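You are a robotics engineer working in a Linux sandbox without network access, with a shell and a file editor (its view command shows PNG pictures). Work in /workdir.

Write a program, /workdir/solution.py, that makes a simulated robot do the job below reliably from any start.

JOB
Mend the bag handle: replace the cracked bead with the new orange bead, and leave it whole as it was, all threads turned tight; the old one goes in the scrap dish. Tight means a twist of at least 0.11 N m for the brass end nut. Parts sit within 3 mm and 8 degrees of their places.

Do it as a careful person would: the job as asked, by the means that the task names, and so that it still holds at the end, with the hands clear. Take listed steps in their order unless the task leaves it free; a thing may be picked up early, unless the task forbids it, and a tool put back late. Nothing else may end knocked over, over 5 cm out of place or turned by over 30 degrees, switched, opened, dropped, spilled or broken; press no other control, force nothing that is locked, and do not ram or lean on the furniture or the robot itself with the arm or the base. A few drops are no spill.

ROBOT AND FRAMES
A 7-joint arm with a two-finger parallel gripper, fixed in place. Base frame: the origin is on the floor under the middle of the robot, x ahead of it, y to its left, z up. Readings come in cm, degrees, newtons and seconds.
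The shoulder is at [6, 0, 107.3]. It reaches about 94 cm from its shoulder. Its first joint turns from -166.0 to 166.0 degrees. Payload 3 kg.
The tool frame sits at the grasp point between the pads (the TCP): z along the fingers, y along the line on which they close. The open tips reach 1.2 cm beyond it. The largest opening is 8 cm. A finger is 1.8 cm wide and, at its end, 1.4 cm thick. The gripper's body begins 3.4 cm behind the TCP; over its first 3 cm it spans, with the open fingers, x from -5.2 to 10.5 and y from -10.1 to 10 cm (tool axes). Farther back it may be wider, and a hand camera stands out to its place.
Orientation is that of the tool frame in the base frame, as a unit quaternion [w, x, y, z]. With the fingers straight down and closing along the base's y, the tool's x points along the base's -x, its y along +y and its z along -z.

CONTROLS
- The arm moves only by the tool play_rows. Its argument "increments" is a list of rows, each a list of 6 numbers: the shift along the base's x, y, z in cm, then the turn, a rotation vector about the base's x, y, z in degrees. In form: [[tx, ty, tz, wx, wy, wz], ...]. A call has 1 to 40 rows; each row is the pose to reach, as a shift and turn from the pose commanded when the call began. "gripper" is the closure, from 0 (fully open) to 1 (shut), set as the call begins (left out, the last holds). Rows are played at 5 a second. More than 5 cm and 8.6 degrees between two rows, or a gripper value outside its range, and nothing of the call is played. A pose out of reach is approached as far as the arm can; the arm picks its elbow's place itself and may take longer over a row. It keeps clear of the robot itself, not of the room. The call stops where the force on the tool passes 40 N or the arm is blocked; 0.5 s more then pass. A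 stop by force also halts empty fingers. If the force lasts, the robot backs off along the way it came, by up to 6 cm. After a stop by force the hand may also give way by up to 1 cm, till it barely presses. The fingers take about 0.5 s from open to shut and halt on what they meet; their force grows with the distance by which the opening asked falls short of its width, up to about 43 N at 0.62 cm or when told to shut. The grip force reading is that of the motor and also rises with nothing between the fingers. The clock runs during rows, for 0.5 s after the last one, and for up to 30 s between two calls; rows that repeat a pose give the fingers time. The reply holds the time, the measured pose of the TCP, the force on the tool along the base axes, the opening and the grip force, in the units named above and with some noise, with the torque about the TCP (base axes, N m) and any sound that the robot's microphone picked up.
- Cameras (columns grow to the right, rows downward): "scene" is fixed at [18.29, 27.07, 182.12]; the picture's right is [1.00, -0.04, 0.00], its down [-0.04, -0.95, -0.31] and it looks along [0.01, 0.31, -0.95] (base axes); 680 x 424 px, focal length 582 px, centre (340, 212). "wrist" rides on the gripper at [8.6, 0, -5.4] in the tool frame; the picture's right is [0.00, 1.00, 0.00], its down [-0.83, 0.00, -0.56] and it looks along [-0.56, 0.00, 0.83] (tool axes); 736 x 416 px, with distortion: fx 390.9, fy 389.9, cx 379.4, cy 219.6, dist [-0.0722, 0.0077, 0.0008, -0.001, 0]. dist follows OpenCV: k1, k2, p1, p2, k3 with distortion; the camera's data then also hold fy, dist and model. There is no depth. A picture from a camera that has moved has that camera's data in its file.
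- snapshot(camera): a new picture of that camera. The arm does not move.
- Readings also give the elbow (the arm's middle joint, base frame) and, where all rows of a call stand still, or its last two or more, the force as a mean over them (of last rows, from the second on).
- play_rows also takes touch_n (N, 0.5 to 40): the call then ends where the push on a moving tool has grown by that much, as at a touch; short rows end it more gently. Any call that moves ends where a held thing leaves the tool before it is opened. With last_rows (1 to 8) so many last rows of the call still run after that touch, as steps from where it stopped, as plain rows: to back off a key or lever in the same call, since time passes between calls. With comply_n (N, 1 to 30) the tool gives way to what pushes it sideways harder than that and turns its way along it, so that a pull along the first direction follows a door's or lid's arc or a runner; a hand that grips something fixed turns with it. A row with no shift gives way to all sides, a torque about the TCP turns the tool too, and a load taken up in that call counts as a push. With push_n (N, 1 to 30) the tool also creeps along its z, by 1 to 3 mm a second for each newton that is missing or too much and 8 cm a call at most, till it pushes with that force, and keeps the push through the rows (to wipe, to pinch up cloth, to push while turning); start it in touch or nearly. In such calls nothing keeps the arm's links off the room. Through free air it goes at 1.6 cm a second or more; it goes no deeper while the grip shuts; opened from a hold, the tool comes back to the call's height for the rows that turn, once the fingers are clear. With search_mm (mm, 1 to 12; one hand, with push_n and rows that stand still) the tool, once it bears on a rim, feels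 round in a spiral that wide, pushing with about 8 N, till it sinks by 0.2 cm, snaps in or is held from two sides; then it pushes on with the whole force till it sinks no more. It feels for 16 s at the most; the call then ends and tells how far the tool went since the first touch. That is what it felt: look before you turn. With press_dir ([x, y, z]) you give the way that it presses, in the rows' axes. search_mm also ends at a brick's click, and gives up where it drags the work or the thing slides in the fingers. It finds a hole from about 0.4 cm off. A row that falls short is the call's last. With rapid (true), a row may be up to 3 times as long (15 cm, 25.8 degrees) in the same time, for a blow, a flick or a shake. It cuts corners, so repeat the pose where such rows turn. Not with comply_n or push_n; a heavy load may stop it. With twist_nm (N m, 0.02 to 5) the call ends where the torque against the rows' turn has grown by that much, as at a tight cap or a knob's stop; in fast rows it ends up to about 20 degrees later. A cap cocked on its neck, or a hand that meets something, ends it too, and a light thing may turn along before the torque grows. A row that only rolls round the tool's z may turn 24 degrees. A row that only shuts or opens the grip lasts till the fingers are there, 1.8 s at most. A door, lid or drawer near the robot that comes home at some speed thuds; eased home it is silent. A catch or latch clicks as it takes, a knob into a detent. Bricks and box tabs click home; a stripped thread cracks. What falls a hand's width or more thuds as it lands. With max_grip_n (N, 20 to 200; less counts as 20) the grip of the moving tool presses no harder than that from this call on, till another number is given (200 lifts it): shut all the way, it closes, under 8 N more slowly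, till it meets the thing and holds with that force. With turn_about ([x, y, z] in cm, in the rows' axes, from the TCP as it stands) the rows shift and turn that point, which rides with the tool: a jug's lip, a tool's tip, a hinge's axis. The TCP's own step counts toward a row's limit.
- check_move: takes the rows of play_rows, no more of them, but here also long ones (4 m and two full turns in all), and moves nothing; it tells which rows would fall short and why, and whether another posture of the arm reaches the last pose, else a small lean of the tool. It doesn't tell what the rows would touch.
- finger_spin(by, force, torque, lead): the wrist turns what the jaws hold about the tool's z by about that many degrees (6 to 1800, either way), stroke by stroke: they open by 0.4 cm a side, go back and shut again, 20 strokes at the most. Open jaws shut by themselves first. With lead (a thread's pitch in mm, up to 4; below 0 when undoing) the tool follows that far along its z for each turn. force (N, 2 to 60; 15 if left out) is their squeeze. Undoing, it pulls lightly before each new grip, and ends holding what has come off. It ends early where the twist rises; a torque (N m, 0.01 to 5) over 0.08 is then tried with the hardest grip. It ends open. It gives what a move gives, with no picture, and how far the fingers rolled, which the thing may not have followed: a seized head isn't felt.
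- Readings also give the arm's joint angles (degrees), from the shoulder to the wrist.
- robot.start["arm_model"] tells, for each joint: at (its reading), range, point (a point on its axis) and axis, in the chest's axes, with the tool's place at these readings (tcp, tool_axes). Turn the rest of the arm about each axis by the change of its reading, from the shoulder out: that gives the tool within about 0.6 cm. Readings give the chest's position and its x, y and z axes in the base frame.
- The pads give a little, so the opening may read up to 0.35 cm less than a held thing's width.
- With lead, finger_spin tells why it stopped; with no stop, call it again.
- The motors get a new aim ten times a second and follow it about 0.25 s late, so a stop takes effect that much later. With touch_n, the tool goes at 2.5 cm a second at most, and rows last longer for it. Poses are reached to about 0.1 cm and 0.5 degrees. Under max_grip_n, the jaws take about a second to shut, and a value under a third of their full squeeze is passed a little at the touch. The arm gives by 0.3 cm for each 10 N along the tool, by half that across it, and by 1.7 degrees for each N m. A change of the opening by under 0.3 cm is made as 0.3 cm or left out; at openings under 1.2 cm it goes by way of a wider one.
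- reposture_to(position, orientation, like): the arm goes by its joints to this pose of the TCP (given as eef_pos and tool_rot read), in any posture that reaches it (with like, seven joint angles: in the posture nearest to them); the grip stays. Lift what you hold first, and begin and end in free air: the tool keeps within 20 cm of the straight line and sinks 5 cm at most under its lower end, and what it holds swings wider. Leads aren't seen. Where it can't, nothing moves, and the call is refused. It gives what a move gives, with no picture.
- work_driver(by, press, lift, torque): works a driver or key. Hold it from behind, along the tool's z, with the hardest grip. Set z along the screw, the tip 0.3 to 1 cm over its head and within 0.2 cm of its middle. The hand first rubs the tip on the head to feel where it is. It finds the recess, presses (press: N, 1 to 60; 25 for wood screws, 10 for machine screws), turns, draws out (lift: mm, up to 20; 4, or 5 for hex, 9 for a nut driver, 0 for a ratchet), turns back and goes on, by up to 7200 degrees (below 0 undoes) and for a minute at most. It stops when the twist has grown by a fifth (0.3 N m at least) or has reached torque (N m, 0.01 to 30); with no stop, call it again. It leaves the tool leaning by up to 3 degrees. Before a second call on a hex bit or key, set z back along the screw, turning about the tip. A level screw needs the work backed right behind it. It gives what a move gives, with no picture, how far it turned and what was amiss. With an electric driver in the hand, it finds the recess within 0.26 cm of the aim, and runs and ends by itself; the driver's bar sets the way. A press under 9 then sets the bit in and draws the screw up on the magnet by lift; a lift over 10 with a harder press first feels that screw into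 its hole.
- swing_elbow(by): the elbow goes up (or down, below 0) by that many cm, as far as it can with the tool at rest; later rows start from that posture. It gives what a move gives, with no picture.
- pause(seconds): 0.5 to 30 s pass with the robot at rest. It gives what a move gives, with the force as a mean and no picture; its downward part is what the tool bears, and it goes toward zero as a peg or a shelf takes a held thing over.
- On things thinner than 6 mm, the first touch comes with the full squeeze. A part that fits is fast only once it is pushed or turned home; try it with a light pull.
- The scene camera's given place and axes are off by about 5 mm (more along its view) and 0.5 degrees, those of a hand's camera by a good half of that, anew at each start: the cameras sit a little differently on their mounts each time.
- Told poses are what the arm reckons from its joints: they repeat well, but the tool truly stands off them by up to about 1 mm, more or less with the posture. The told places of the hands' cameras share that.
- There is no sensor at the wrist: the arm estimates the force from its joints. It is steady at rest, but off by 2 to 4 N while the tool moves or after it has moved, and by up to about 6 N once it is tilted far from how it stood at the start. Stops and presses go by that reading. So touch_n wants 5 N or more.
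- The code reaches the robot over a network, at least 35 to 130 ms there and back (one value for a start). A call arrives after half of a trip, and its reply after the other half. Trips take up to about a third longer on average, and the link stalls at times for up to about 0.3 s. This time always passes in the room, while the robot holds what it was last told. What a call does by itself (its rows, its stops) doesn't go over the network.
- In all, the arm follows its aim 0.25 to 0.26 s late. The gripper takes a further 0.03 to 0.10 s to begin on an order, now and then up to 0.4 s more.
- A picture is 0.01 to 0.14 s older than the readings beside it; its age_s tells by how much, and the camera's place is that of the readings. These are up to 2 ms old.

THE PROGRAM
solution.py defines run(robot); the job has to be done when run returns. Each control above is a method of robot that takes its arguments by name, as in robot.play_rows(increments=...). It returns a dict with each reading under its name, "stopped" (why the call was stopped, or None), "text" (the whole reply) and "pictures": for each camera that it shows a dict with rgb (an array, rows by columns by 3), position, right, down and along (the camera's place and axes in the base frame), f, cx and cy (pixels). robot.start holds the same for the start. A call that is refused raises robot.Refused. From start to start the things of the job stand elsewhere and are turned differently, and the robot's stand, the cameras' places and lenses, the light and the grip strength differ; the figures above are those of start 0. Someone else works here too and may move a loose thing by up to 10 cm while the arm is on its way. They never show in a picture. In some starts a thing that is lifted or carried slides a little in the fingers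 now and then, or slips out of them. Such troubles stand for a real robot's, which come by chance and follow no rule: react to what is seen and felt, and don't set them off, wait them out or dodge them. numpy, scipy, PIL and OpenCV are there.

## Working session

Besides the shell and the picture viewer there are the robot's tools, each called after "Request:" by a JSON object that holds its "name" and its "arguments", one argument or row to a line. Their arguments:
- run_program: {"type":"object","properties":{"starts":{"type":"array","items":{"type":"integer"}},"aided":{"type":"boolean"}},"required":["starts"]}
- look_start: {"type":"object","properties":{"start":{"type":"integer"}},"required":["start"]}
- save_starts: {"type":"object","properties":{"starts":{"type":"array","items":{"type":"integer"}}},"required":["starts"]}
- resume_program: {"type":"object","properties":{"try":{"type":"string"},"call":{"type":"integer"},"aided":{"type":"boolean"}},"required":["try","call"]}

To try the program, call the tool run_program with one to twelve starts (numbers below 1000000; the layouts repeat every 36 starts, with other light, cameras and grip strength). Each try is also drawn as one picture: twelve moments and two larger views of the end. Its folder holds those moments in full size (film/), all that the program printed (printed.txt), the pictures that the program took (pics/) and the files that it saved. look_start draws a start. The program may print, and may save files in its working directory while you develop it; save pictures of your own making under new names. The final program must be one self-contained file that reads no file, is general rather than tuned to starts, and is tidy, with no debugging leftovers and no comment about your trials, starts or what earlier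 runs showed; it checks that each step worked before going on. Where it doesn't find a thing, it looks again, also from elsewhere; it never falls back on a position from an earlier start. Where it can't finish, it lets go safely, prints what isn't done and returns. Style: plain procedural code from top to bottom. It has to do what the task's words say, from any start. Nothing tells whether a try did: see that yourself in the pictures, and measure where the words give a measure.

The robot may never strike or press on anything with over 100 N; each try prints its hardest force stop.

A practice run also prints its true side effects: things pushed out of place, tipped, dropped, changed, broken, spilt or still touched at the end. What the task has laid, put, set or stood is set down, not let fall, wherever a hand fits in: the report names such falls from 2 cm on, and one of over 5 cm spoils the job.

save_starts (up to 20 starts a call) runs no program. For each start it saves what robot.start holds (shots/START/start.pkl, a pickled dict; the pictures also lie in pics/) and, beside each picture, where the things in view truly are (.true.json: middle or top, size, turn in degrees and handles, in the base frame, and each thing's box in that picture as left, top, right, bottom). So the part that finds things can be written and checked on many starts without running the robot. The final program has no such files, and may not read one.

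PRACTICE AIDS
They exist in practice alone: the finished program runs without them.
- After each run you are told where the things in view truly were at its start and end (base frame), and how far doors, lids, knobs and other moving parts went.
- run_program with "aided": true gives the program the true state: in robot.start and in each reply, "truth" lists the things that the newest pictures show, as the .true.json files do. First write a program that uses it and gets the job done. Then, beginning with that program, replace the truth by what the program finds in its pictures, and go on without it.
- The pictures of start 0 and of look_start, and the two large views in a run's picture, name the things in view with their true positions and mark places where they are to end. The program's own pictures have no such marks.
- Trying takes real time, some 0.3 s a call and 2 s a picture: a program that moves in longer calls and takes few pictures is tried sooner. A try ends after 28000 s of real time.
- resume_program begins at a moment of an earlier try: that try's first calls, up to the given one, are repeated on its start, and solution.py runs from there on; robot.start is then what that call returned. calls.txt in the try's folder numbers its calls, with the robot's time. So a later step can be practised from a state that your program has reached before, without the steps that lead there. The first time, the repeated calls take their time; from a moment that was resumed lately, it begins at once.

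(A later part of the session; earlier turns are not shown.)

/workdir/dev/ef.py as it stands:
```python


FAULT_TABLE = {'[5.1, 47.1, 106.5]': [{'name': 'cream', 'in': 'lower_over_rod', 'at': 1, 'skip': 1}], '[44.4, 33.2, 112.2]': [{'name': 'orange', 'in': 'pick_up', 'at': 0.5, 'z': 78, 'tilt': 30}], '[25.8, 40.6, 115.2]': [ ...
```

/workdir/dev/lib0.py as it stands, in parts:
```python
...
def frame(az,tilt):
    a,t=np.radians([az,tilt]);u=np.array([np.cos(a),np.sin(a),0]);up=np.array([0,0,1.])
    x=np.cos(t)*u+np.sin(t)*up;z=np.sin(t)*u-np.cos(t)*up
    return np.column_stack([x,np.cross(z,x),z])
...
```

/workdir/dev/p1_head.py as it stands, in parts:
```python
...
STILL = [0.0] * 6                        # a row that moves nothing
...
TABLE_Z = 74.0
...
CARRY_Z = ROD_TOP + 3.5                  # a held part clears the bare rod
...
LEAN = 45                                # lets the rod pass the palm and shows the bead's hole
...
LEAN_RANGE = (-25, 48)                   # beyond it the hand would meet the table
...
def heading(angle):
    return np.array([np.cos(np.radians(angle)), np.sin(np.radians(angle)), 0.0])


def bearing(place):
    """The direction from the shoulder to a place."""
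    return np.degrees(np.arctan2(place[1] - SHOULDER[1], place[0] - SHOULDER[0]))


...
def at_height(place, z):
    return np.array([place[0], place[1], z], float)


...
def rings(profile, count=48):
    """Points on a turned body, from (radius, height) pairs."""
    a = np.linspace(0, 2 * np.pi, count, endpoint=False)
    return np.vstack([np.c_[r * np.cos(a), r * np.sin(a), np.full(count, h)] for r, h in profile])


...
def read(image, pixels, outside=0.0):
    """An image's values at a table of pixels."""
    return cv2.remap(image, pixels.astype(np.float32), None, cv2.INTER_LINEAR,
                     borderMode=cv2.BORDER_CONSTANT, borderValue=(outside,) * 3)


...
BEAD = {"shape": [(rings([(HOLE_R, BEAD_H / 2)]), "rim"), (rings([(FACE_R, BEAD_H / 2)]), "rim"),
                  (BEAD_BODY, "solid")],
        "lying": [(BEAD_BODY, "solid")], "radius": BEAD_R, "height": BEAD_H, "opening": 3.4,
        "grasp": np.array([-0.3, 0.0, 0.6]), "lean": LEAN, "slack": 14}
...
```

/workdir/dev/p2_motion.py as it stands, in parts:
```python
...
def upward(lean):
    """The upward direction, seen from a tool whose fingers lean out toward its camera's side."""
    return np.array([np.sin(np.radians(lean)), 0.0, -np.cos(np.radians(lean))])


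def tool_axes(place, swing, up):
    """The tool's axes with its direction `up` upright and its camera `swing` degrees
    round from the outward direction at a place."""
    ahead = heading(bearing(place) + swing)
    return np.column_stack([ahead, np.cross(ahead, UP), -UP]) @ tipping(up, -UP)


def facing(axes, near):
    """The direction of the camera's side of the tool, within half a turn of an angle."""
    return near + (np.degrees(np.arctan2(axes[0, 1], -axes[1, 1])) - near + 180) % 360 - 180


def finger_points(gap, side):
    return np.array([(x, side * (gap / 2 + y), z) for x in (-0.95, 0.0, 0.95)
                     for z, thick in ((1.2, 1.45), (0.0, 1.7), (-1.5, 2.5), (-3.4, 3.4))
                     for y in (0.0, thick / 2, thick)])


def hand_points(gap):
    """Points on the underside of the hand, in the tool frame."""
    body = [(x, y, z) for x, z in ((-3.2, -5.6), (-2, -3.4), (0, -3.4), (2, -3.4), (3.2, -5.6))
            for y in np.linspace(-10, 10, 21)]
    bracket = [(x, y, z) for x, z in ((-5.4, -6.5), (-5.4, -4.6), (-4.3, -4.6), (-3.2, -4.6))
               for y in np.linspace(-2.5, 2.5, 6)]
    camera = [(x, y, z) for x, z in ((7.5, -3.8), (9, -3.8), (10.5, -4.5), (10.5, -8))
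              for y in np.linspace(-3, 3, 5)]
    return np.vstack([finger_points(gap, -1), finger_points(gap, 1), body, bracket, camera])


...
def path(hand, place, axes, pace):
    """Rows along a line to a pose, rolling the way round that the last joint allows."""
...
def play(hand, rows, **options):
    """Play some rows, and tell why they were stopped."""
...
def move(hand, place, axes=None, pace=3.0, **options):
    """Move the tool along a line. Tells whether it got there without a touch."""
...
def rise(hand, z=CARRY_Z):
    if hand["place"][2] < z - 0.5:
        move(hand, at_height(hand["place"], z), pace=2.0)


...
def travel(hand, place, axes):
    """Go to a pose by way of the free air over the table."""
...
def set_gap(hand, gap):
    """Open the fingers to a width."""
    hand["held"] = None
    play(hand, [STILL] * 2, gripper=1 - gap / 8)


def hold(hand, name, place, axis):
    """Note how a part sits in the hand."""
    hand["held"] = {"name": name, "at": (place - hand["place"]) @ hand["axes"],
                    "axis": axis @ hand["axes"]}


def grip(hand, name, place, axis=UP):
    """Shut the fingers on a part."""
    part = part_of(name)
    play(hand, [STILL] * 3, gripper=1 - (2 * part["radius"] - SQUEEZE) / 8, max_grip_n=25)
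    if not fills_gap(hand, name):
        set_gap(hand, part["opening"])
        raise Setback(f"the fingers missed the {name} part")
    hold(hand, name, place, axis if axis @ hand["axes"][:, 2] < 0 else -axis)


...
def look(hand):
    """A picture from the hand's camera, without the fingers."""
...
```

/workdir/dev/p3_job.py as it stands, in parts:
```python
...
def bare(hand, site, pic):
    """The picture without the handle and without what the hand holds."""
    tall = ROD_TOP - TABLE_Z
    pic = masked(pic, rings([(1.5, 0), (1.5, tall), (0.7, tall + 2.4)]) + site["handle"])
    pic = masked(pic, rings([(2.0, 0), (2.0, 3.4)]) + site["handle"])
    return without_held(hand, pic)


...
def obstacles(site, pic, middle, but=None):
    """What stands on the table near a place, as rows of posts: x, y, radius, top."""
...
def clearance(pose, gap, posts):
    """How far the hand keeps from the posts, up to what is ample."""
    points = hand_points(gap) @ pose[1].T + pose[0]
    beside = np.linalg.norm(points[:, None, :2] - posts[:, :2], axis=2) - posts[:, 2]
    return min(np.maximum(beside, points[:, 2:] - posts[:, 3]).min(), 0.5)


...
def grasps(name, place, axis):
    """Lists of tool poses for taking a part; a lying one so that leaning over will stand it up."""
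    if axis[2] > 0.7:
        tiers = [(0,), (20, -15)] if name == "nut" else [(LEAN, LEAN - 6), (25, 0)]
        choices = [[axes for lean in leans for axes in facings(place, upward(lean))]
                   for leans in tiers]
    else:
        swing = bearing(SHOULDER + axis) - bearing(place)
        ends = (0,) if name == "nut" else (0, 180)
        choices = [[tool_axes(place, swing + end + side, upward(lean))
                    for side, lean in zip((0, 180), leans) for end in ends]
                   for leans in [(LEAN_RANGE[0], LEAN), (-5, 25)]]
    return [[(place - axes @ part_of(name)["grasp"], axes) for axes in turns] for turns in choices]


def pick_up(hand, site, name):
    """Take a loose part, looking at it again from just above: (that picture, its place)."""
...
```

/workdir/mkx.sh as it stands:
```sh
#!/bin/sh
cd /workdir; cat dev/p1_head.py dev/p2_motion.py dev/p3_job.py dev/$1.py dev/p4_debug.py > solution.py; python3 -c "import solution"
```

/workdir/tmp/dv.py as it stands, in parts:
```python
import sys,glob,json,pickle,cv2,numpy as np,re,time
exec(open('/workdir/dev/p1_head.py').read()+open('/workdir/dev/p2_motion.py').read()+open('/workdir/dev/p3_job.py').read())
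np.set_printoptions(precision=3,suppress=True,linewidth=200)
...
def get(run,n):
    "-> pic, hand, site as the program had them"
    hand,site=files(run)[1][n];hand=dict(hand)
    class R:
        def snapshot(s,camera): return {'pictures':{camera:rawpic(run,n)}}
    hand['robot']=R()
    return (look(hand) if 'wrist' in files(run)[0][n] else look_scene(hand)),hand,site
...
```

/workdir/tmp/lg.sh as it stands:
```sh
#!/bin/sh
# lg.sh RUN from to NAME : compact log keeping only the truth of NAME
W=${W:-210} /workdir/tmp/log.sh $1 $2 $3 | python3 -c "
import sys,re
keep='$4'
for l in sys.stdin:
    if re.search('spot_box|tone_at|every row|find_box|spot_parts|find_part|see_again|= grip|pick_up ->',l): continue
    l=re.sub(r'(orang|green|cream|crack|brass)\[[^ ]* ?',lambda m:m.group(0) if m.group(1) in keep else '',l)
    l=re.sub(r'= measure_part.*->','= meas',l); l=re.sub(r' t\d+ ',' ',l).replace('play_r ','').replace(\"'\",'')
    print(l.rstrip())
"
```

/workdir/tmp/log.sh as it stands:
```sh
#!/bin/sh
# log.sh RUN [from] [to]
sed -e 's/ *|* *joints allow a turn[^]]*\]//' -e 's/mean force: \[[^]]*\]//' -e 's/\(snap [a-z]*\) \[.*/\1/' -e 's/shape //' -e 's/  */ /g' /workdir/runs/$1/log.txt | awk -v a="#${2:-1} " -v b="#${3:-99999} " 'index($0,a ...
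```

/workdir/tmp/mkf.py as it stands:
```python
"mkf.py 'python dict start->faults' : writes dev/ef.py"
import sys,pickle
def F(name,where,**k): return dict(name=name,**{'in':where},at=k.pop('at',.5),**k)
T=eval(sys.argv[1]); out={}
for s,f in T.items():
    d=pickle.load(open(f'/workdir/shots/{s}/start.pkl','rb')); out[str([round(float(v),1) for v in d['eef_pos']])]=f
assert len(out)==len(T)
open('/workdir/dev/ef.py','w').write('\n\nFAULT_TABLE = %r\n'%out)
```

```bash
cd /workdir; python3 tmp/mkf.py "{66:[F('green','thread',at=1)],39:[F('cream','park find_box',at=.4)],40:[F('cracked','scrap find_box',at=.3)],41:[F('nut','park find_box',at=.4,tilt=25)],95:[F('cracked','scrap set_down',at=1,tilt=-40)],43:[F('orange','pick_up',z=84,tilt=25)]}" && ./mkx.sh ef
```

```text
(no output)
```

Request:
{"name": "run_program", "arguments": {
  "starts": [66,39,40,41,95,43],
  "aided": true
}}

```text
start 66: the program ran to its end; ended at 756 s after 246 calls; force stops 0; side effects: none; picture: runs/035_start66/film.png
truly, at the start (base frame, cm): cream bead middle [50.5, 60.0, 78.3], turned 0.0 degrees; green bead middle [50.5, 60.0, 80.5], turned 0.0 degrees; orange bead middle [18.0, 53.5, 75.6], turned 0.0 degrees; green bead middle [50.5, 60.0, 84.9], turned 0.0 degrees; cream bead middle [50.5, 60.0, 87.1], turned 0.0 degrees; handle rod middle [50.5, 60.0, 81.7], turned 0.0 degrees; brass end nut middle [50.5, 60.0, 89.8], turned 0.0 degrees; cracked bead middle [50.5, 60.0, 82.7], turned 0.0 degrees; scrap dish top [17.5, 67.5, 74.5], turned 0.0 degrees; bead tray middle [22.5, 52.5, 74.5], turned 0.0 degrees
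truly, at the end (base frame, cm): cream bead middle [50.5, 60.0, 78.3], turned 0.0 degrees; green bead middle [50.5, 60.0, 80.5], turned 0.0 degrees; orange bead middle [50.5, 60.0, 82.7], turned -21.0 degrees; green bead middle [50.5, 60.0, 84.9], turned 71.0 degrees; cream bead middle [50.5, 60.0, 87.1], turned -18.0 degrees; brass end nut middle [50.5, 60.0, 89.8], turned -178.0 degrees; cracked bead middle [17.5, 67.9, 75.6], turned -19.0 degrees; scrap dish top [17.6, 68.1, 74.5], turned -1.0 degrees; scrap dish middle [17.6, 68.1, 75.3], turned -1.0 degrees; bead tray middle [22.5, 52.5, 74.5], turned 0.0 degrees; bag handle leaflet middle [16.7, 93.1, 87.3], turned 7.0 degrees
FAULT green thread; #139 Setback in threading the green bead: the part slipped out of the fingers.
#157 Setback in threading the green bead: the green part needs a new grip.
The handle is mended, its nut is tight and the cracked bead is in the scrap dish.

start 39: the program ran to its end; ended at 695 s after 218 calls; force stops 0; side effects: none; picture: runs/035_start39/film.png
truly, at the start (base frame, cm): cream bead middle [40.5, 60.0, 78.3], turned 0.0 degrees; green bead middle [40.5, 60.0, 80.5], turned 0.0 degrees; orange bead middle [8.0, 53.5, 75.6], turned 0.0 degrees; green bead middle [40.5, 60.0, 84.9], turned 0.0 degrees; cream bead middle [40.5, 60.0, 87.1], turned 0.0 degrees; brass end nut middle [40.5, 60.0, 89.8], turned 0.0 degrees; cracked bead middle [40.5, 60.0, 82.7], turned 0.0 degrees; scrap dish top [7.5, 67.5, 74.5], turned 0.0 degrees
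truly, at the end (base frame, cm): cream bead middle [40.5, 60.0, 78.3], turned 0.0 degrees; green bead middle [40.5, 60.0, 80.5], turned 0.0 degrees; orange bead middle [40.5, 60.0, 82.7], turned -27.0 degrees; green bead middle [40.4, 60.0, 84.9], turned -12.0 degrees; cream bead middle [40.5, 60.0, 87.1], turned -14.0 degrees; handle rod middle [40.5, 60.0, 81.7], turned 0.0 degrees; brass end nut middle [40.5, 60.0, 89.8], turned -177.0 degrees; cracked bead middle [7.3, 67.5, 75.6], turned 27.0 degrees; scrap dish top [7.5, 67.6, 74.5], turned 0.0 degrees; scrap dish middle [7.5, 67.6, 75.3], turned 0.0 degrees; bead tray middle [12.5, 52.5, 74.5], turned 0.0 degrees; bag handle leaflet middle [-1.8, 94.0, 87.3], turned -1.0 degrees
FAULT cream park find_box; #57 Setback in taking the cream bead off: the part slipped out of the fingers.
The handle is mended, its nut is tight and the cracked bead is in the scrap dish.

start 40: the program ran to its end; ended at 695 s after 219 calls; force stops 0; side effects: none; picture: runs/035_start40/film.png
truly, at the start (base frame, cm): cream bead middle [60.5, 17.3, 78.3], turned -45.0 degrees; green bead middle [60.5, 17.3, 80.5], turned -45.0 degrees; orange bead middle [32.9, 35.7, 75.6], turned -45.0 degrees; green bead middle [60.5, 17.3, 84.9], turned -45.0 degrees; cream bead middle [60.5, 17.3, 87.1], turned -45.0 degrees; handle rod middle [60.5, 17.3, 81.7], turned -45.0 degrees; brass end nut middle [60.5, 17.3, 89.8], turned -45.0 degrees; cracked bead middle [60.5, 17.3, 82.7], turned -45.0 degrees; scrap dish top [42.4, 46.0, 74.5], turned -45.0 degrees
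truly, at the end (base frame, cm): cream bead middle [60.5, 17.3, 78.3], turned -45.0 degrees; green bead middle [60.5, 17.3, 80.5], turned -45.0 degrees; orange bead middle [60.5, 17.3, 82.7], turned -80.0 degrees; green bead middle [60.4, 17.3, 84.9], turned -57.0 degrees; cream bead middle [60.4, 17.3, 87.1], turned -48.0 degrees; handle rod middle [60.5, 17.3, 81.7], turned -45.0 degrees; brass end nut middle [60.5, 17.3, 89.8], turned 139.0 degrees; cracked bead middle [42.5, 45.8, 75.6], turned -4.0 degrees; scrap dish top [42.3, 45.7, 74.5], turned -45.0 degrees; scrap dish middle [42.3, 45.7, 75.3], turned -45.0 degrees; bead tray middle [35.4, 31.8, 74.5], turned -45.0 degrees; bag handle leaflet middle [53.1, 65.6, 87.3], turned -56.0 degrees
FAULT cracked scrap find_box; #91 Setback in scrapping the cracked bead: the part slipped out of the fingers.
The handle is mended, its nut is tight and the cracked bead is in the scrap dish.

start 41: the program ran to its end; ended at 462 s after 156 calls; force stops 0; side effects: none; picture: runs/035_start41/film.png
truly, at the start (base frame, cm): cream bead middle [45.5, 55.0, 78.3], turned 0.0 degrees; green bead middle [45.5, 55.0, 80.5], turned 0.0 degrees; orange bead middle [13.0, 48.5, 75.6], turned 0.0 degrees; green bead middle [45.5, 55.0, 84.9], turned 0.0 degrees; cream bead middle [45.5, 55.0, 87.1], turned 0.0 degrees; handle rod middle [45.5, 55.0, 81.7], turned 0.0 degrees; brass end nut middle [45.5, 55.0, 89.8], turned 0.0 degrees; cracked bead middle [45.5, 55.0, 82.7], turned 0.0 degrees; scrap dish top [33.9, 56.0, 74.5], turned -81.0 degrees; bead tray middle [17.5, 47.5, 74.5], turned 0.0 degrees
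truly, at the end (base frame, cm): cream bead middle [45.5, 55.0, 78.3], turned 0.0 degrees; orange bead middle [13.0, 48.5, 75.6], turned 0.0 degrees; handle rod middle [45.5, 55.0, 81.7], turned 0.0 degrees; brass end nut middle [46.5, 44.0, 75.0], turned -152.0 degrees; scrap dish top [33.4, 56.4, 74.5], turned -83.0 degrees; scrap dish middle [33.4, 56.4, 75.3], turned -83.0 degrees; bead tray middle [17.5, 47.5, 74.5], turned 0.0 degrees; repair slip middle [54.5, 78.0, 74.0], turned 7.0 degrees
FAULT nut park find_box; #39 Setback in taking the nut off: the part slipped out of the fingers.
#51 Setback in taking the nut off: the hand met something on its way down.
#67 Setback in taking the nut off: the nut part was not found.
#76 Setback in taking the nut off: the hand met something on its way down.
#92 Setback in taking the nut off: the nut part was not found.
#101 Setback in taking the nut off: the hand met something on its way down.
#117 Setback in taking the nut off: the nut part was not found.
#126 Setback in taking the nut off: the hand met something on its way down.
#142 Setback in taking the nut off: the nut part was not found.
#151 Setback in taking the nut off: the hand met something on its way down.
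Not done: taking the nut off, taking the cream bead off, taking the green bead off, scrapping the cracked bead, threading the orange bead, threading the green bead, threading the cream bead, screwing the nut tight, checking the scrap dish.

start 95: the program ran to its end; ended at 706 s after 221 calls; force stops 0; side effects: handle bead old was dropped, not set down; picture: runs/035_start95/film.png
truly, at the start (base frame, cm): cream bead middle [45.5, 65.0, 78.3], turned 0.0 degrees; green bead middle [45.5, 65.0, 80.5], turned 0.0 degrees; orange bead middle [13.0, 58.5, 75.6], turned 0.0 degrees; green bead middle [45.5, 65.0, 84.9], turned 0.0 degrees; cream bead middle [45.5, 65.0, 87.1], turned 0.0 degrees; handle rod middle [45.5, 65.0, 81.7], turned 0.0 degrees; brass end nut middle [45.5, 65.0, 89.8], turned 0.0 degrees; cracked bead middle [45.5, 65.0, 82.7], turned 0.0 degrees; scrap dish top [36.1, 58.3, 74.5], turned 22.0 degrees; bead tray middle [17.5, 57.5, 74.5], turned 0.0 degrees; scrap dish middle [36.1, 58.3, 75.3], turned 22.0 degrees
truly, at the end (base frame, cm): cream bead middle [45.5, 65.0, 78.3], turned 0.0 degrees; green bead middle [45.5, 65.0, 80.5], turned 0.0 degrees; orange bead middle [45.5, 65.0, 82.7], turned -15.0 degrees; green bead middle [45.5, 65.0, 84.9], turned 0.0 degrees; cream bead middle [45.5, 65.0, 87.1], turned -2.0 degrees; handle rod middle [45.5, 65.0, 81.7], turned 0.0 degrees; brass end nut middle [45.5, 65.0, 89.8], turned -178.0 degrees; cracked bead middle [39.6, 57.0, 75.7], turned 18.0 degrees; scrap dish top [36.3, 58.5, 74.5], turned 21.0 degrees; scrap dish middle [36.3, 58.5, 75.3], turned 21.0 degrees; bead tray middle [17.5, 57.5, 74.5], turned 0.0 degrees; bag handle leaflet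 middle [5.0, 89.1, 87.3], turned 12.0 degrees
FAULT cracked scrap set_down; #97 Setback in scrapping the cracked bead: the part slipped out of the fingers.
#110 Setback in scrapping the cracked bead: the fingers met something beside the cracked part.
The handle is mended, its nut is tight and the cracked bead is in the scrap dish.

start 43: the program ran to its end; ended at 728 s after 226 calls; force stops 0; side effects: none; picture: runs/035_start43/film.png
truly, at the start (base frame, cm): cream bead middle [35.5, 65.0, 78.3], turned 0.0 degrees; green bead middle [35.5, 65.0, 80.5], turned 0.0 degrees; orange bead middle [3.0, 58.5, 75.6], turned 0.0 degrees; green bead middle [35.5, 65.0, 84.9], turned 0.0 degrees; cream bead middle [35.5, 65.0, 87.1], turned 0.0 degrees; handle rod middle [35.5, 65.0, 81.7], turned 0.0 degrees; brass end nut middle [35.5, 65.0, 89.8], turned 0.0 degrees; cracked bead middle [35.5, 65.0, 82.7], turned 0.0 degrees; scrap dish top [2.5, 72.5, 74.5], turned 0.0 degrees
truly, at the end (base frame, cm): cream bead middle [35.5, 65.0, 78.3], turned 0.0 degrees; green bead middle [35.5, 65.0, 80.5], turned 0.0 degrees; orange bead middle [35.5, 65.0, 82.7], turned -20.0 degrees; green bead middle [35.5, 65.0, 84.9], turned -8.0 degrees; cream bead middle [35.5, 65.0, 87.1], turned -1.0 degrees; handle rod middle [35.5, 65.0, 81.7], turned 0.0 degrees; brass end nut middle [35.5, 65.0, 89.8], turned -176.0 degrees; cracked bead middle [2.5, 72.2, 75.6], turned -5.0 degrees; scrap dish top [2.4, 72.2, 74.5], turned 0.0 degrees; scrap dish middle [2.4, 72.2, 75.3], turned 0.0 degrees; bead tray middle [7.5, 57.5, 74.5], turned 0.0 degrees; bag handle leaflet middle [-9.3, 91.6, 87.3], turned 7.0 degrees
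#73 Setback in taking the green bead off: the part slipped out of the fingers.
FAULT orange pick_up; #121 Setback in threading the orange bead: the part slipped out of the fingers.
The handle is mended, its nut is tight and the cracked bead is in the scrap dish.
```

```bash
cd /workdir; tmp/lg.sh 035_start41 39 52 brass | cut -c1-200 | grep -v "^ *> \|SETBACK"; tmp/lg.sh 035_start41 72 76 brass | cut -c1-200 | grep -v "^ *> \|SETBACK"; grep -B1 "#73 play" runs/035_start43/log.txt | cut -c1-220; ls runs/035_start41/film
```

```text
 #39 15 [37.06 50.23 93.5 ] F [0.8 0.7 0.7] gap 1.31 0N q [ 61 12 -4 133 -33 13 -131] STOP the held thing left the tool
 #40 18 [42.48 52.46 93.54] F [1. 0.8 0.1] gap 1.31 0N q [ 69 27 -14 101 3 57 -41]
 #41 7 [44.41 53.29 93.59] F [ 0. -0.6 -1.4] gap 1.31 0N q [ 72 29 -20 101 12 53 -7]
 #42 snap wrist brass[46.5,44.0,75.0]/90/-152.0
 = measure_stack [45.57 54.89 74.03] 5 True -> [[45.6 54.92 74.03], 0.87]
 #43 2 {gripper: 0.6375} [44.4 53.29 93.58] F [ 0. -0.6 -1.2] gap 2.92 0N q [ 72 29 -20 101 12 53 -7]
 #44 18 [32.29 49.96 94.36] F [ 0.2 1.5 -0.7] gap 2.92 0N q [ 83 15 -13 122 -41 53 -60]
 #45 6 [29. 49.12 94.64] F [ 1.3 1.4 -1.5] gap 2.92 0N q [ 85 7 -13 135 -72 40 -58]
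 #46 snap wrist brass[46.5,44.0,75.0]/90/-152.0
 = resting_pose nut [46.46 43.63 75.5 ] -> [[46.9 44.24 74.7 ], [0. 0. 1.], 0.68]
 #47 5 [38.74 44.59 94.62] F [-0.6 1.2 -0.6] gap 2.92 0N q [ 78 9 -17 133 -71 40 -58]
 #48 snap wrist brass[46.5,44.0,75.0]/90/-152.0
 = resting_pose nut [46.5 43.64 75.5 ] -> [[47. 43.04 75.04], [-0.46 0.89 -0. ], 0.69]
 = roomiest -> [[46.73 43.56 75.63], R(-63,45.0)]
 clearance 0.26
 #50 9 [46.73 43.53 92.62] F [-0.3 -0.1 -1.6] gap 2.92 0N q [ 74 33 -19 98 -29 76 -48]
 #51 14 {touch_n: 12} [46.73 43.59 83.29] F [ 1. 0.1 -1.1] gap 2.92 0N q [ 73 42 -19 99 -28 67 -43] STOP stopped in row 11: the force on the tool changed by as much as was asked
#52 6 [46.69 43.57 92.53] F [ 0.6 0.6 -0.2] gap 2.92 0N q [ 74 33 -19 99 -30 76 -47]
 #72 5 [38.83 43.56 94.63] F [ 0.3 1.5 -0.8] gap 2.92 0N q [ 73 7 -13 134 -72 40 -57]
 #73 snap wrist brass[46.5,44.0,75.0]/90/-152.0
 = resting_pose nut [46.6 43.64 75.5 ] -> [[47.01 43.01 75.04], [-0.45 0.89 -0.05], 0.73]
 = roomiest -> [[46.75 43.53 75.63], R(-63,45.0)]
 clearance 0.26
 #75 9 [46.74 43.47 92.58] F [-0.2 -0.6 -0.4] gap 2.92 0N q [ 72 33 -16 98 -31 77 -46]
 #76 14 {touch_n: 12} [46.87 43.75 82.99] F [ 0.2 0.8 -0.8] gap 2.92 0N q [ 70 41 -15 99 -30 66 -42] STOP stopped in row 12: the force on the tool changed by as much as was asked
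      held [-0.3  -0.05  0.56] axis lean 45.0 side -0.1
    #73 play_r 16 {'touch_n': 11} t296 [35.32 64.88 90.42] F [-1.7 -0.7 -0.5] gap 1.8 0N q [ 70  34   0 102 -72  37 -69] STOP stopped in row 11: the held thing left the tool 
00_0s.png
01_8s.png
02_37s.png
03_49s.png
04_122s.png
05_225s.png
06_267s.png
07_300s.png
08_333s.png
09_370s.png
10_437s.png
11_462s.png
```

View /workdir/runs/035_start41/film.png

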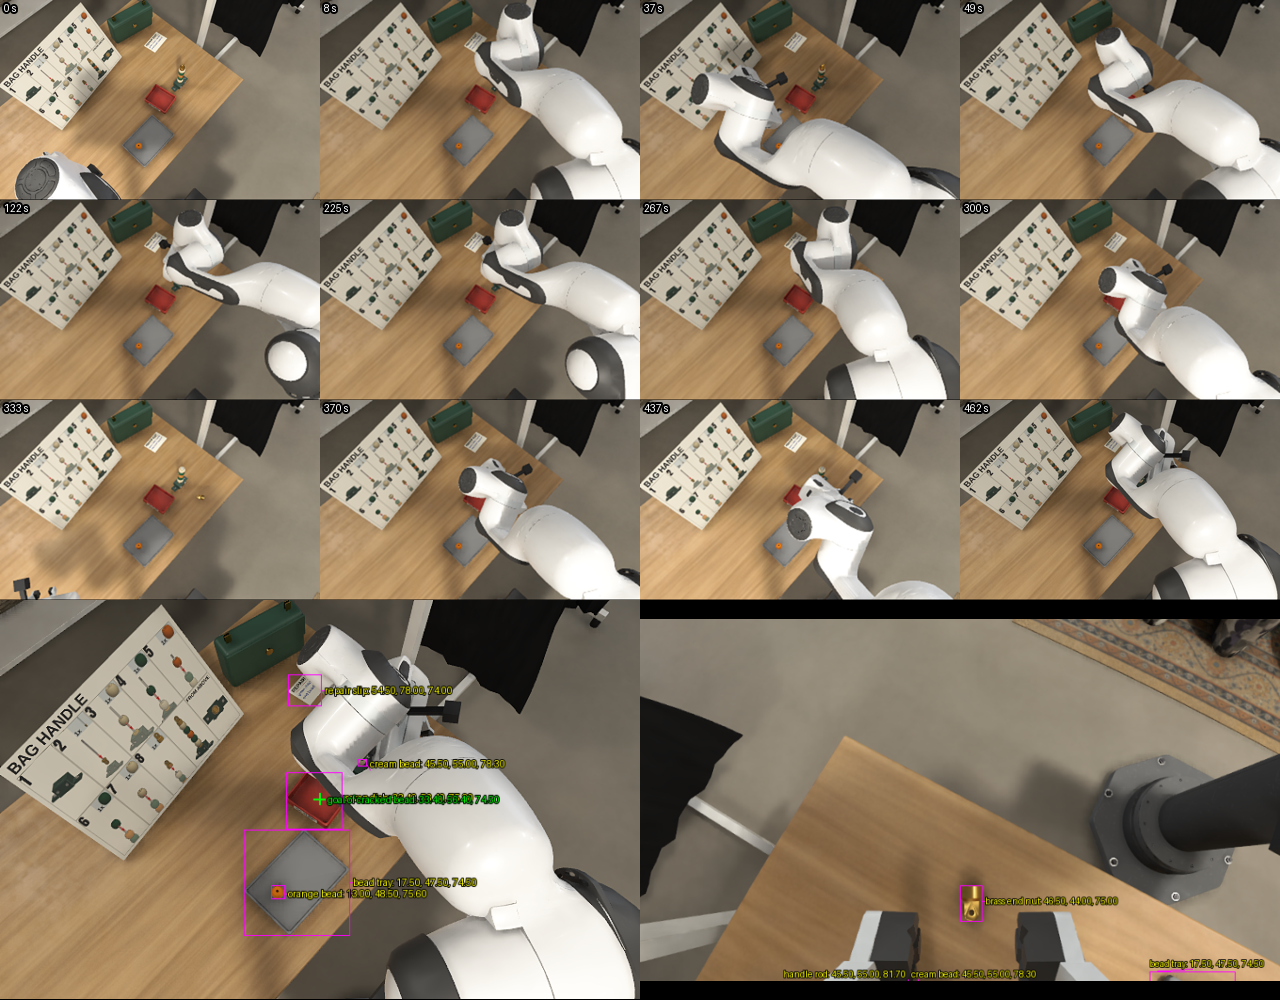

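```bash
cd /workdir; python3 - <<'E'
def edit(p,pairs):
    s=open(p).read()
    for a,b in pairs:
        assert s.count(a)==1,a
        s=s.replace(a,b)
    open(p,'w').write(s)
edit('/workdir/dev/p2_motion.py',[
('''    """Points on the underside of the hand, in the tool frame."""
    body = [(x, y, z) for x, z in ((-3.2, -5.6), (-2, -3.4), (0, -3.4), (2, -3.4), (3.2, -5.6))
            for y in np.linspace(-10, 10, 21)]
''','''    """Points on the outside of the hand and wrist, in the tool frame."""
    section = ((0, -3.4), (2, -3.4), (3.2, -5.6), (3.2, -8), (3.2, -10.5))
    body = [(side * x, y, z) for x, z in section for side in (-1, 1)
            for y in np.linspace(-10, 10, 21)]
'''),
('''    return np.vstack([finger_points(gap, -1), finger_points(gap, 1), body, bracket, camera])''',
'''    wrist = rings([(6.0, z) for z in range(-25, -10, 2)], 16)
    return np.vstack([finger_points(gap, -1), finger_points(gap, 1), body, bracket, camera, wrist])'''),
('''    hold(hand, name, place, axis if axis @ hand["axes"][:, 2] < 0 else -axis)''',
'''    hold(hand, name, place, -axis if part is BEAD and axis @ hand["axes"][:, 2] > 0 else axis)'''),
])
edit('/workdir/dev/p3_job.py',[('for leans in [(LEAN_RANGE[0], LEAN), (-5, 25)]]','for leans in [(LEAN_RANGE[0], LEAN), (-5, 25), (15, 0)]]')])
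E
python3 - <<'E'
import sys; sys.path.insert(0,'/workdir/tmp')
from dv import *
pic,hand,site=get('035_start41',48); site['tried']=[]; pic=bare(hand,site,pic)
place=np.array([47,43.04,75.04]); axis=np.array([-0.46,.89,0]); posts=obstacles(site,pic,place,but='nut')
for t in grasps('nut',place,axis): print([(round(facing(a,0)),round(np.degrees(np.arcsin(a[2,0]))),round(clearance((p,a),2.9,posts),2)) for p,a in t])
p,a=grasps('nut',place,axis)[0][1]
for z in (86,85,84,83.3,82): print(z,round(clearance((at_height(p,z),a),2.9,posts),2))
E
cat > dev/e10.py <<'E'


# drop test: scatter parts from a low height at awkward places, then let the job go on
_add_bead, _add_nut = add_bead, add_nut
def _scatter(hand, site, name, off, dist, tilt):
    pick_up(hand, site, name)
    h = site["handle"]; p = at_height(h + dist * heading(bearing(h) + off), 77.5)
    axes = tool_axes(p, -50 if name != "nut" else -180 + tilt[1], upward(tilt[0]))
    travel(hand, at_height(p, CARRY_Z), axes)
    if clearance((p, axes), 3.4, obstacles(site, bare(hand, site, look(hand)), p)) < 0: p[2] = CARRY_Z
    move(hand, p, axes, pace=1.0, touch_n=10)
    set_gap(hand, 3.6); play(hand, [STILL] * 10); hand["dropped"] = at_height(p, TABLE_Z)
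    rise(hand)
E
python3 tmp/mkf.py "{41:[F('nut','park find_box',at=.4,tilt=25)],77:[F('nut','park find_box',at=.4,tilt=25)],65:[F('nut','start_nut',at=.9,tilt=-30)],55:[F('cream','park find_box',at=.2,tilt=-25)],62:[F('nut','park find_box',at=.25,tilt=-35)],71:[F('green','park find_box',at=.3,tilt=20)]}" && rm dev/e10.py && ./mkx.sh ef
```

```text
[(117, -25, np.float64(-1.04)), (-63, 45, np.float64(-1.51))]
[(117, -5, np.float64(-0.53)), (-63, 25, np.float64(-1.04))]
[(117, 15, np.float64(-0.18)), (-63, 0, np.float64(0.02))]
86 0.5
85 0.47
84 -0.32
83.3 -1.02
82 -1.51
```

Request:
{"name": "run_program", "arguments": {
  "starts": [41,77,65,55,62,71],
  "aided": true
}}

```text
start 41: the program ran to its end; ended at 492 s after 172 calls; force stops 0; side effects: none; picture: runs/036_start41/film.png
truly, at the start (base frame, cm): cream bead middle [45.5, 55.0, 78.3], turned 0.0 degrees; green bead middle [45.5, 55.0, 80.5], turned 0.0 degrees; orange bead middle [13.0, 48.5, 75.6], turned 0.0 degrees; green bead middle [45.5, 55.0, 84.9], turned 0.0 degrees; cream bead middle [45.5, 55.0, 87.1], turned 0.0 degrees; handle rod middle [45.5, 55.0, 81.7], turned 0.0 degrees; brass end nut middle [45.5, 55.0, 89.8], turned 0.0 degrees; cracked bead middle [45.5, 55.0, 82.7], turned 0.0 degrees; scrap dish top [33.9, 56.0, 74.5], turned -81.0 degrees; bead tray middle [17.5, 47.5, 74.5], turned 0.0 degrees
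truly, at the end (base frame, cm): cream bead middle [45.5, 55.0, 78.3], turned 0.0 degrees; green bead middle [45.5, 55.0, 80.5], turned 0.0 degrees; orange bead middle [13.0, 48.5, 75.6], turned 0.0 degrees; green bead middle [45.5, 55.0, 84.9], turned 0.0 degrees; cream bead middle [45.5, 55.0, 87.1], turned 1.0 degrees; handle rod middle [45.5, 55.0, 81.7], turned 0.0 degrees; brass end nut middle [61.8, 43.4, 75.0], turned 30.0 degrees; cracked bead middle [45.5, 55.0, 82.7], turned 0.0 degrees; scrap dish top [33.3, 56.7, 74.5], turned -83.0 degrees; scrap dish middle [33.3, 56.7, 75.3], turned -83.0 degrees; repair slip middle [54.5, 78.0, 74.0], turned 7.0 degrees; bead tray middle [17.5, 47.5, 74.5], turned 0.0 degrees
FAULT nut park find_box; #39 Setback in taking the nut off: the part slipped out of the fingers.
#52 Setback in taking the nut off: the hand cannot get to the place.
#68 Setback in taking the nut off: the nut part was not found.
#74 Setback in taking the nut off: the hand cannot get to the place.
#90 Setback in taking the nut off: the nut part was not found.
#110 Setback in taking the nut off: the hand cannot get to the place.
#126 Setback in taking the nut off: the nut part was not found.
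#132 Setback in taking the nut off: the hand cannot get to the place.
#148 Setback in taking the nut off: the nut part was not found.
#168 Setback in taking the nut off: the hand cannot get to the place.
Not done: taking the nut off, taking the cream bead off, taking the green bead off, scrapping the cracked bead, threading the orange bead, threading the green bead, threading the cream bead, screwing the nut tight, checking the scrap dish.

start 77: the program ran to its end; ended at 439 s after 144 calls; force stops 0; side effects: none; picture: runs/036_start77/film.png
truly, at the start (base frame, cm): cream bead middle [45.5, 55.0, 78.3], turned 0.0 degrees; green bead middle [45.5, 55.0, 80.5], turned 0.0 degrees; orange bead middle [13.0, 48.5, 75.6], turned 0.0 degrees; green bead middle [45.5, 55.0, 84.9], turned 0.0 degrees; cream bead middle [45.5, 55.0, 87.1], turned 0.0 degrees; handle rod middle [45.5, 55.0, 81.7], turned 0.0 degrees; brass end nut middle [45.5, 55.0, 89.8], turned 0.0 degrees; cracked bead middle [45.5, 55.0, 82.7], turned 0.0 degrees; scrap dish top [33.9, 56.0, 74.5], turned -81.0 degrees; scrap dish middle [33.9, 56.0, 75.3], turned -81.0 degrees; bead tray middle [17.5, 47.5, 74.5], turned 0.0 degrees
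truly, at the end (base frame, cm): cream bead middle [45.5, 55.0, 78.3], turned 0.0 degrees; green bead middle [45.5, 55.0, 80.5], turned 0.0 degrees; orange bead middle [13.0, 48.5, 75.6], turned 0.0 degrees; green bead middle [45.5, 55.0, 84.9], turned 0.0 degrees; cream bead middle [45.5, 55.0, 87.1], turned 1.0 degrees; handle rod middle [45.5, 55.0, 81.7], turned 0.0 degrees; brass end nut middle [50.3, 37.7, 74.8], turned 71.0 degrees; cracked bead middle [45.5, 55.0, 82.7], turned 0.0 degrees; scrap dish top [33.4, 56.6, 74.5], turned -83.0 degrees; scrap dish middle [33.4, 56.6, 75.3], turned -83.0 degrees; bead tray middle [17.5, 47.5, 74.5], turned 0.0 degrees
FAULT nut park find_box; #39 Setback in taking the nut off: the part slipped out of the fingers.
#52 Setback in taking the nut off: the hand cannot get to the place.
#68 Setback in taking the nut off: the nut part was not found.
#74 Setback in taking the nut off: the hand cannot get to the place.
#90 Setback in taking the nut off: the nut part was not found.
#96 Setback in taking the nut off: the hand cannot get to the place.
#112 Setback in taking the nut off: the nut part was not found.
#118 Setback in taking the nut off: the hand cannot get to the place.
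#134 Setback in taking the nut off: the nut part was not found.
#140 Setback in taking the nut off: the hand cannot get to the place.
Not done: taking the nut off, taking the cream bead off, taking the green bead off, scrapping the cracked bead, threading the orange bead, threading the green bead, threading the cream bead, screwing the nut tight, checking the scrap dish.

start 65: the program ran to its end; ended at 808 s after 272 calls; force stops 0; side effects: none; picture: runs/036_start65/film.png
truly, at the start (base frame, cm): cream bead middle [45.5, 70.0, 78.3], turned 0.0 degrees; green bead middle [45.5, 70.0, 80.5], turned 0.0 degrees; orange bead middle [13.0, 63.5, 75.6], turned 0.0 degrees; green bead middle [45.5, 70.0, 84.9], turned 0.0 degrees; cream bead middle [45.5, 70.0, 87.1], turned 0.0 degrees; handle rod middle [45.5, 70.0, 81.7], turned 0.0 degrees; brass end nut middle [45.5, 70.0, 89.8], turned 0.0 degrees; cracked bead middle [45.5, 70.0, 82.7], turned 0.0 degrees; scrap dish top [34.7, 73.3, 74.5], turned 85.0 degrees; bead tray middle [17.5, 62.5, 74.5], turned 0.0 degrees
truly, at the end (base frame, cm): cream bead middle [45.5, 70.0, 78.3], turned 0.0 degrees; green bead middle [45.5, 70.0, 80.5], turned 0.0 degrees; orange bead middle [45.5, 70.0, 82.7], turned -13.0 degrees; green bead middle [45.5, 70.0, 84.9], turned -3.0 degrees; cream bead middle [45.5, 70.0, 87.1], turned -4.0 degrees; handle rod middle [45.5, 70.0, 81.7], turned 0.0 degrees; brass end nut middle [45.5, 70.0, 89.8], turned -1.0 degrees; cracked bead middle [34.5, 73.3, 75.6], turned 6.0 degrees; scrap dish top [34.7, 73.3, 74.5], turned 85.0 degrees; scrap dish middle [34.7, 73.3, 75.3], turned 85.0 degrees; bead tray middle [17.5, 62.5, 74.5], turned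 0.0 degrees; bag handle leaflet middle [15.4, 94.1, 87.3], turned -8.0 degrees; repair slip middle [54.5, 93.0, 74.0], turned 7.0 degrees
FAULT nut start_nut; #199 Setback in screwing the nut tight: the part slipped out of the fingers.
#220 Setback in screwing the nut tight: the nut part needs a new grip.
The handle is mended, its nut is tight and the cracked bead is in the scrap dish.

start 55: the program ran to its end; ended at 758 s after 263 calls; force stops 0; side effects: none; picture: runs/036_start55/film.png
truly, at the start (base frame, cm): cream bead middle [50.5, 65.0, 78.3], turned 0.0 degrees; green bead middle [50.5, 65.0, 80.5], turned 0.0 degrees; orange bead middle [18.0, 58.5, 75.6], turned 0.0 degrees; green bead middle [50.5, 65.0, 84.9], turned 0.0 degrees; cream bead middle [50.5, 65.0, 87.1], turned 0.0 degrees; handle rod middle [50.5, 65.0, 81.7], turned 0.0 degrees; brass end nut middle [50.5, 65.0, 89.8], turned 0.0 degrees; cracked bead middle [50.5, 65.0, 82.7], turned 0.0 degrees; scrap dish top [43.1, 73.3, 74.5], turned 174.0 degrees
truly, at the end (base frame, cm): cream bead middle [50.5, 65.0, 78.3], turned 0.0 degrees; green bead middle [50.5, 65.0, 80.5], turned 0.0 degrees; orange bead middle [50.5, 65.0, 82.7], turned -8.0 degrees; green bead middle [50.5, 65.0, 84.9], turned -7.0 degrees; cream bead middle [50.5, 65.0, 87.1], turned -128.0 degrees; handle rod middle [50.5, 65.0, 81.7], turned 0.0 degrees; brass end nut middle [50.5, 65.0, 89.8], turned -177.0 degrees; cracked bead middle [42.8, 73.3, 75.6], turned -28.0 degrees; scrap dish top [43.1, 73.3, 74.5], turned 174.0 degrees; scrap dish middle [43.1, 73.3, 75.3], turned 174.0 degrees; bead tray middle [22.5, 57.5, 74.5], turned 0.0 degrees; bag handle leaflet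 middle [12.8, 92.9, 87.3], turned -1.0 degrees; repair slip middle [59.5, 88.0, 74.0], turned 7.0 degrees; clutch bag middle [56.4, 100.6, 81.6], turned -12.0 degrees
FAULT cream park find_box; #71 Setback in taking the cream bead off: the part slipped out of the fingers.
The handle is mended, its nut is tight and the cracked bead is in the scrap dish.

start 62: the program ran to its end; ended at 852 s after 283 calls; force stops 0; side effects: none; picture: runs/036_start62/film.png
truly, at the start (base frame, cm): cream bead middle [35.5, 65.0, 78.3], turned 0.0 degrees; green bead middle [35.5, 65.0, 80.5], turned 0.0 degrees; orange bead middle [3.0, 58.5, 75.6], turned 0.0 degrees; green bead middle [35.5, 65.0, 84.9], turned 0.0 degrees; cream bead middle [35.5, 65.0, 87.1], turned 0.0 degrees; handle rod middle [35.5, 65.0, 81.7], turned 0.0 degrees; brass end nut middle [35.5, 65.0, 89.8], turned 0.0 degrees; cracked bead middle [35.5, 65.0, 82.7], turned 0.0 degrees; scrap dish top [23.6, 68.5, 74.5], turned -103.0 degrees
truly, at the end (base frame, cm): cream bead middle [35.5, 65.0, 78.3], turned 0.0 degrees; green bead middle [35.5, 65.0, 80.5], turned 0.0 degrees; orange bead middle [35.5, 65.0, 82.7], turned -16.0 degrees; green bead middle [35.5, 65.0, 84.9], turned 104.0 degrees; cream bead middle [35.5, 65.0, 87.1], turned -8.0 degrees; handle rod middle [35.5, 65.0, 81.7], turned 0.0 degrees; brass end nut middle [35.5, 65.0, 89.8], turned 8.0 degrees; cracked bead middle [23.6, 68.6, 75.6], turned -21.0 degrees; scrap dish top [23.6, 68.5, 74.5], turned -103.0 degrees; scrap dish middle [23.6, 68.5, 75.3], turned -103.0 degrees; bead tray middle [7.3, 57.5, 74.5], turned -1.0 degrees; bag handle leaflet middle [-5.7, 92.1, 87.3], turned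 -1.0 degrees; repair slip middle [44.5, 88.0, 74.0], turned 7.0 degrees
#37 Setback in taking the nut off: the part slipped out of the fingers.
#38 Setback in taking the nut off: the arm was stopped: stopped in row 12: the held thing left the tool; the commanded pose is now the measured one.
FAULT nut park find_box; #58 Setback in taking the nut off: the part slipped out of the fingers.
#76 Setback in taking the nut off: the nut part is no longer where it was.
#92 Setback in taking the nut off: the nut part was not found.
#199 Setback in threading the green bead: the green part is no longer where it was.
The handle is mended, its nut is tight and the cracked bead is in the scrap dish.

start 71: the program ran to its end; ended at 717 s after 222 calls; force stops 0; side effects: none; picture: runs/036_start71/film.png
truly, at the start (base frame, cm): cream bead middle [67.5, 24.4, 78.3], turned -45.0 degrees; green bead middle [67.5, 24.4, 80.5], turned -45.0 degrees; orange bead middle [40.0, 42.8, 75.6], turned -45.0 degrees; green bead middle [67.5, 24.4, 84.9], turned -45.0 degrees; cream bead middle [67.5, 24.4, 87.1], turned -45.0 degrees; handle rod middle [67.5, 24.4, 81.7], turned -45.0 degrees; brass end nut middle [67.5, 24.4, 89.8], turned -45.0 degrees; cracked bead middle [67.5, 24.4, 82.7], turned -45.0 degrees; scrap dish top [49.5, 53.0, 74.5], turned -45.0 degrees
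truly, at the end (base frame, cm): cream bead middle [67.5, 24.4, 78.3], turned -45.0 degrees; green bead middle [67.5, 24.4, 80.5], turned -45.0 degrees; orange bead middle [67.5, 24.4, 82.7], turned -76.0 degrees; green bead middle [67.5, 24.4, 84.9], turned -16.0 degrees; cream bead middle [67.5, 24.4, 87.1], turned -51.0 degrees; handle rod middle [67.5, 24.4, 81.7], turned -45.0 degrees; brass end nut middle [67.5, 24.4, 89.8], turned 139.0 degrees; cracked bead middle [49.6, 53.1, 75.6], turned -3.0 degrees; scrap dish top [49.5, 53.0, 74.5], turned -45.0 degrees; scrap dish middle [49.5, 53.0, 75.3], turned -45.0 degrees; bead tray middle [42.5, 38.9, 74.5], turned -45.0 degrees; bag handle leaflet middle [65.3, 66.5, 87.3], turned -44.0 degrees
FAULT green park find_box; #74 Setback in taking the green bead off: the part slipped out of the fingers.
The handle is mended, its nut is tight and the cracked bead is in the scrap dish.
```

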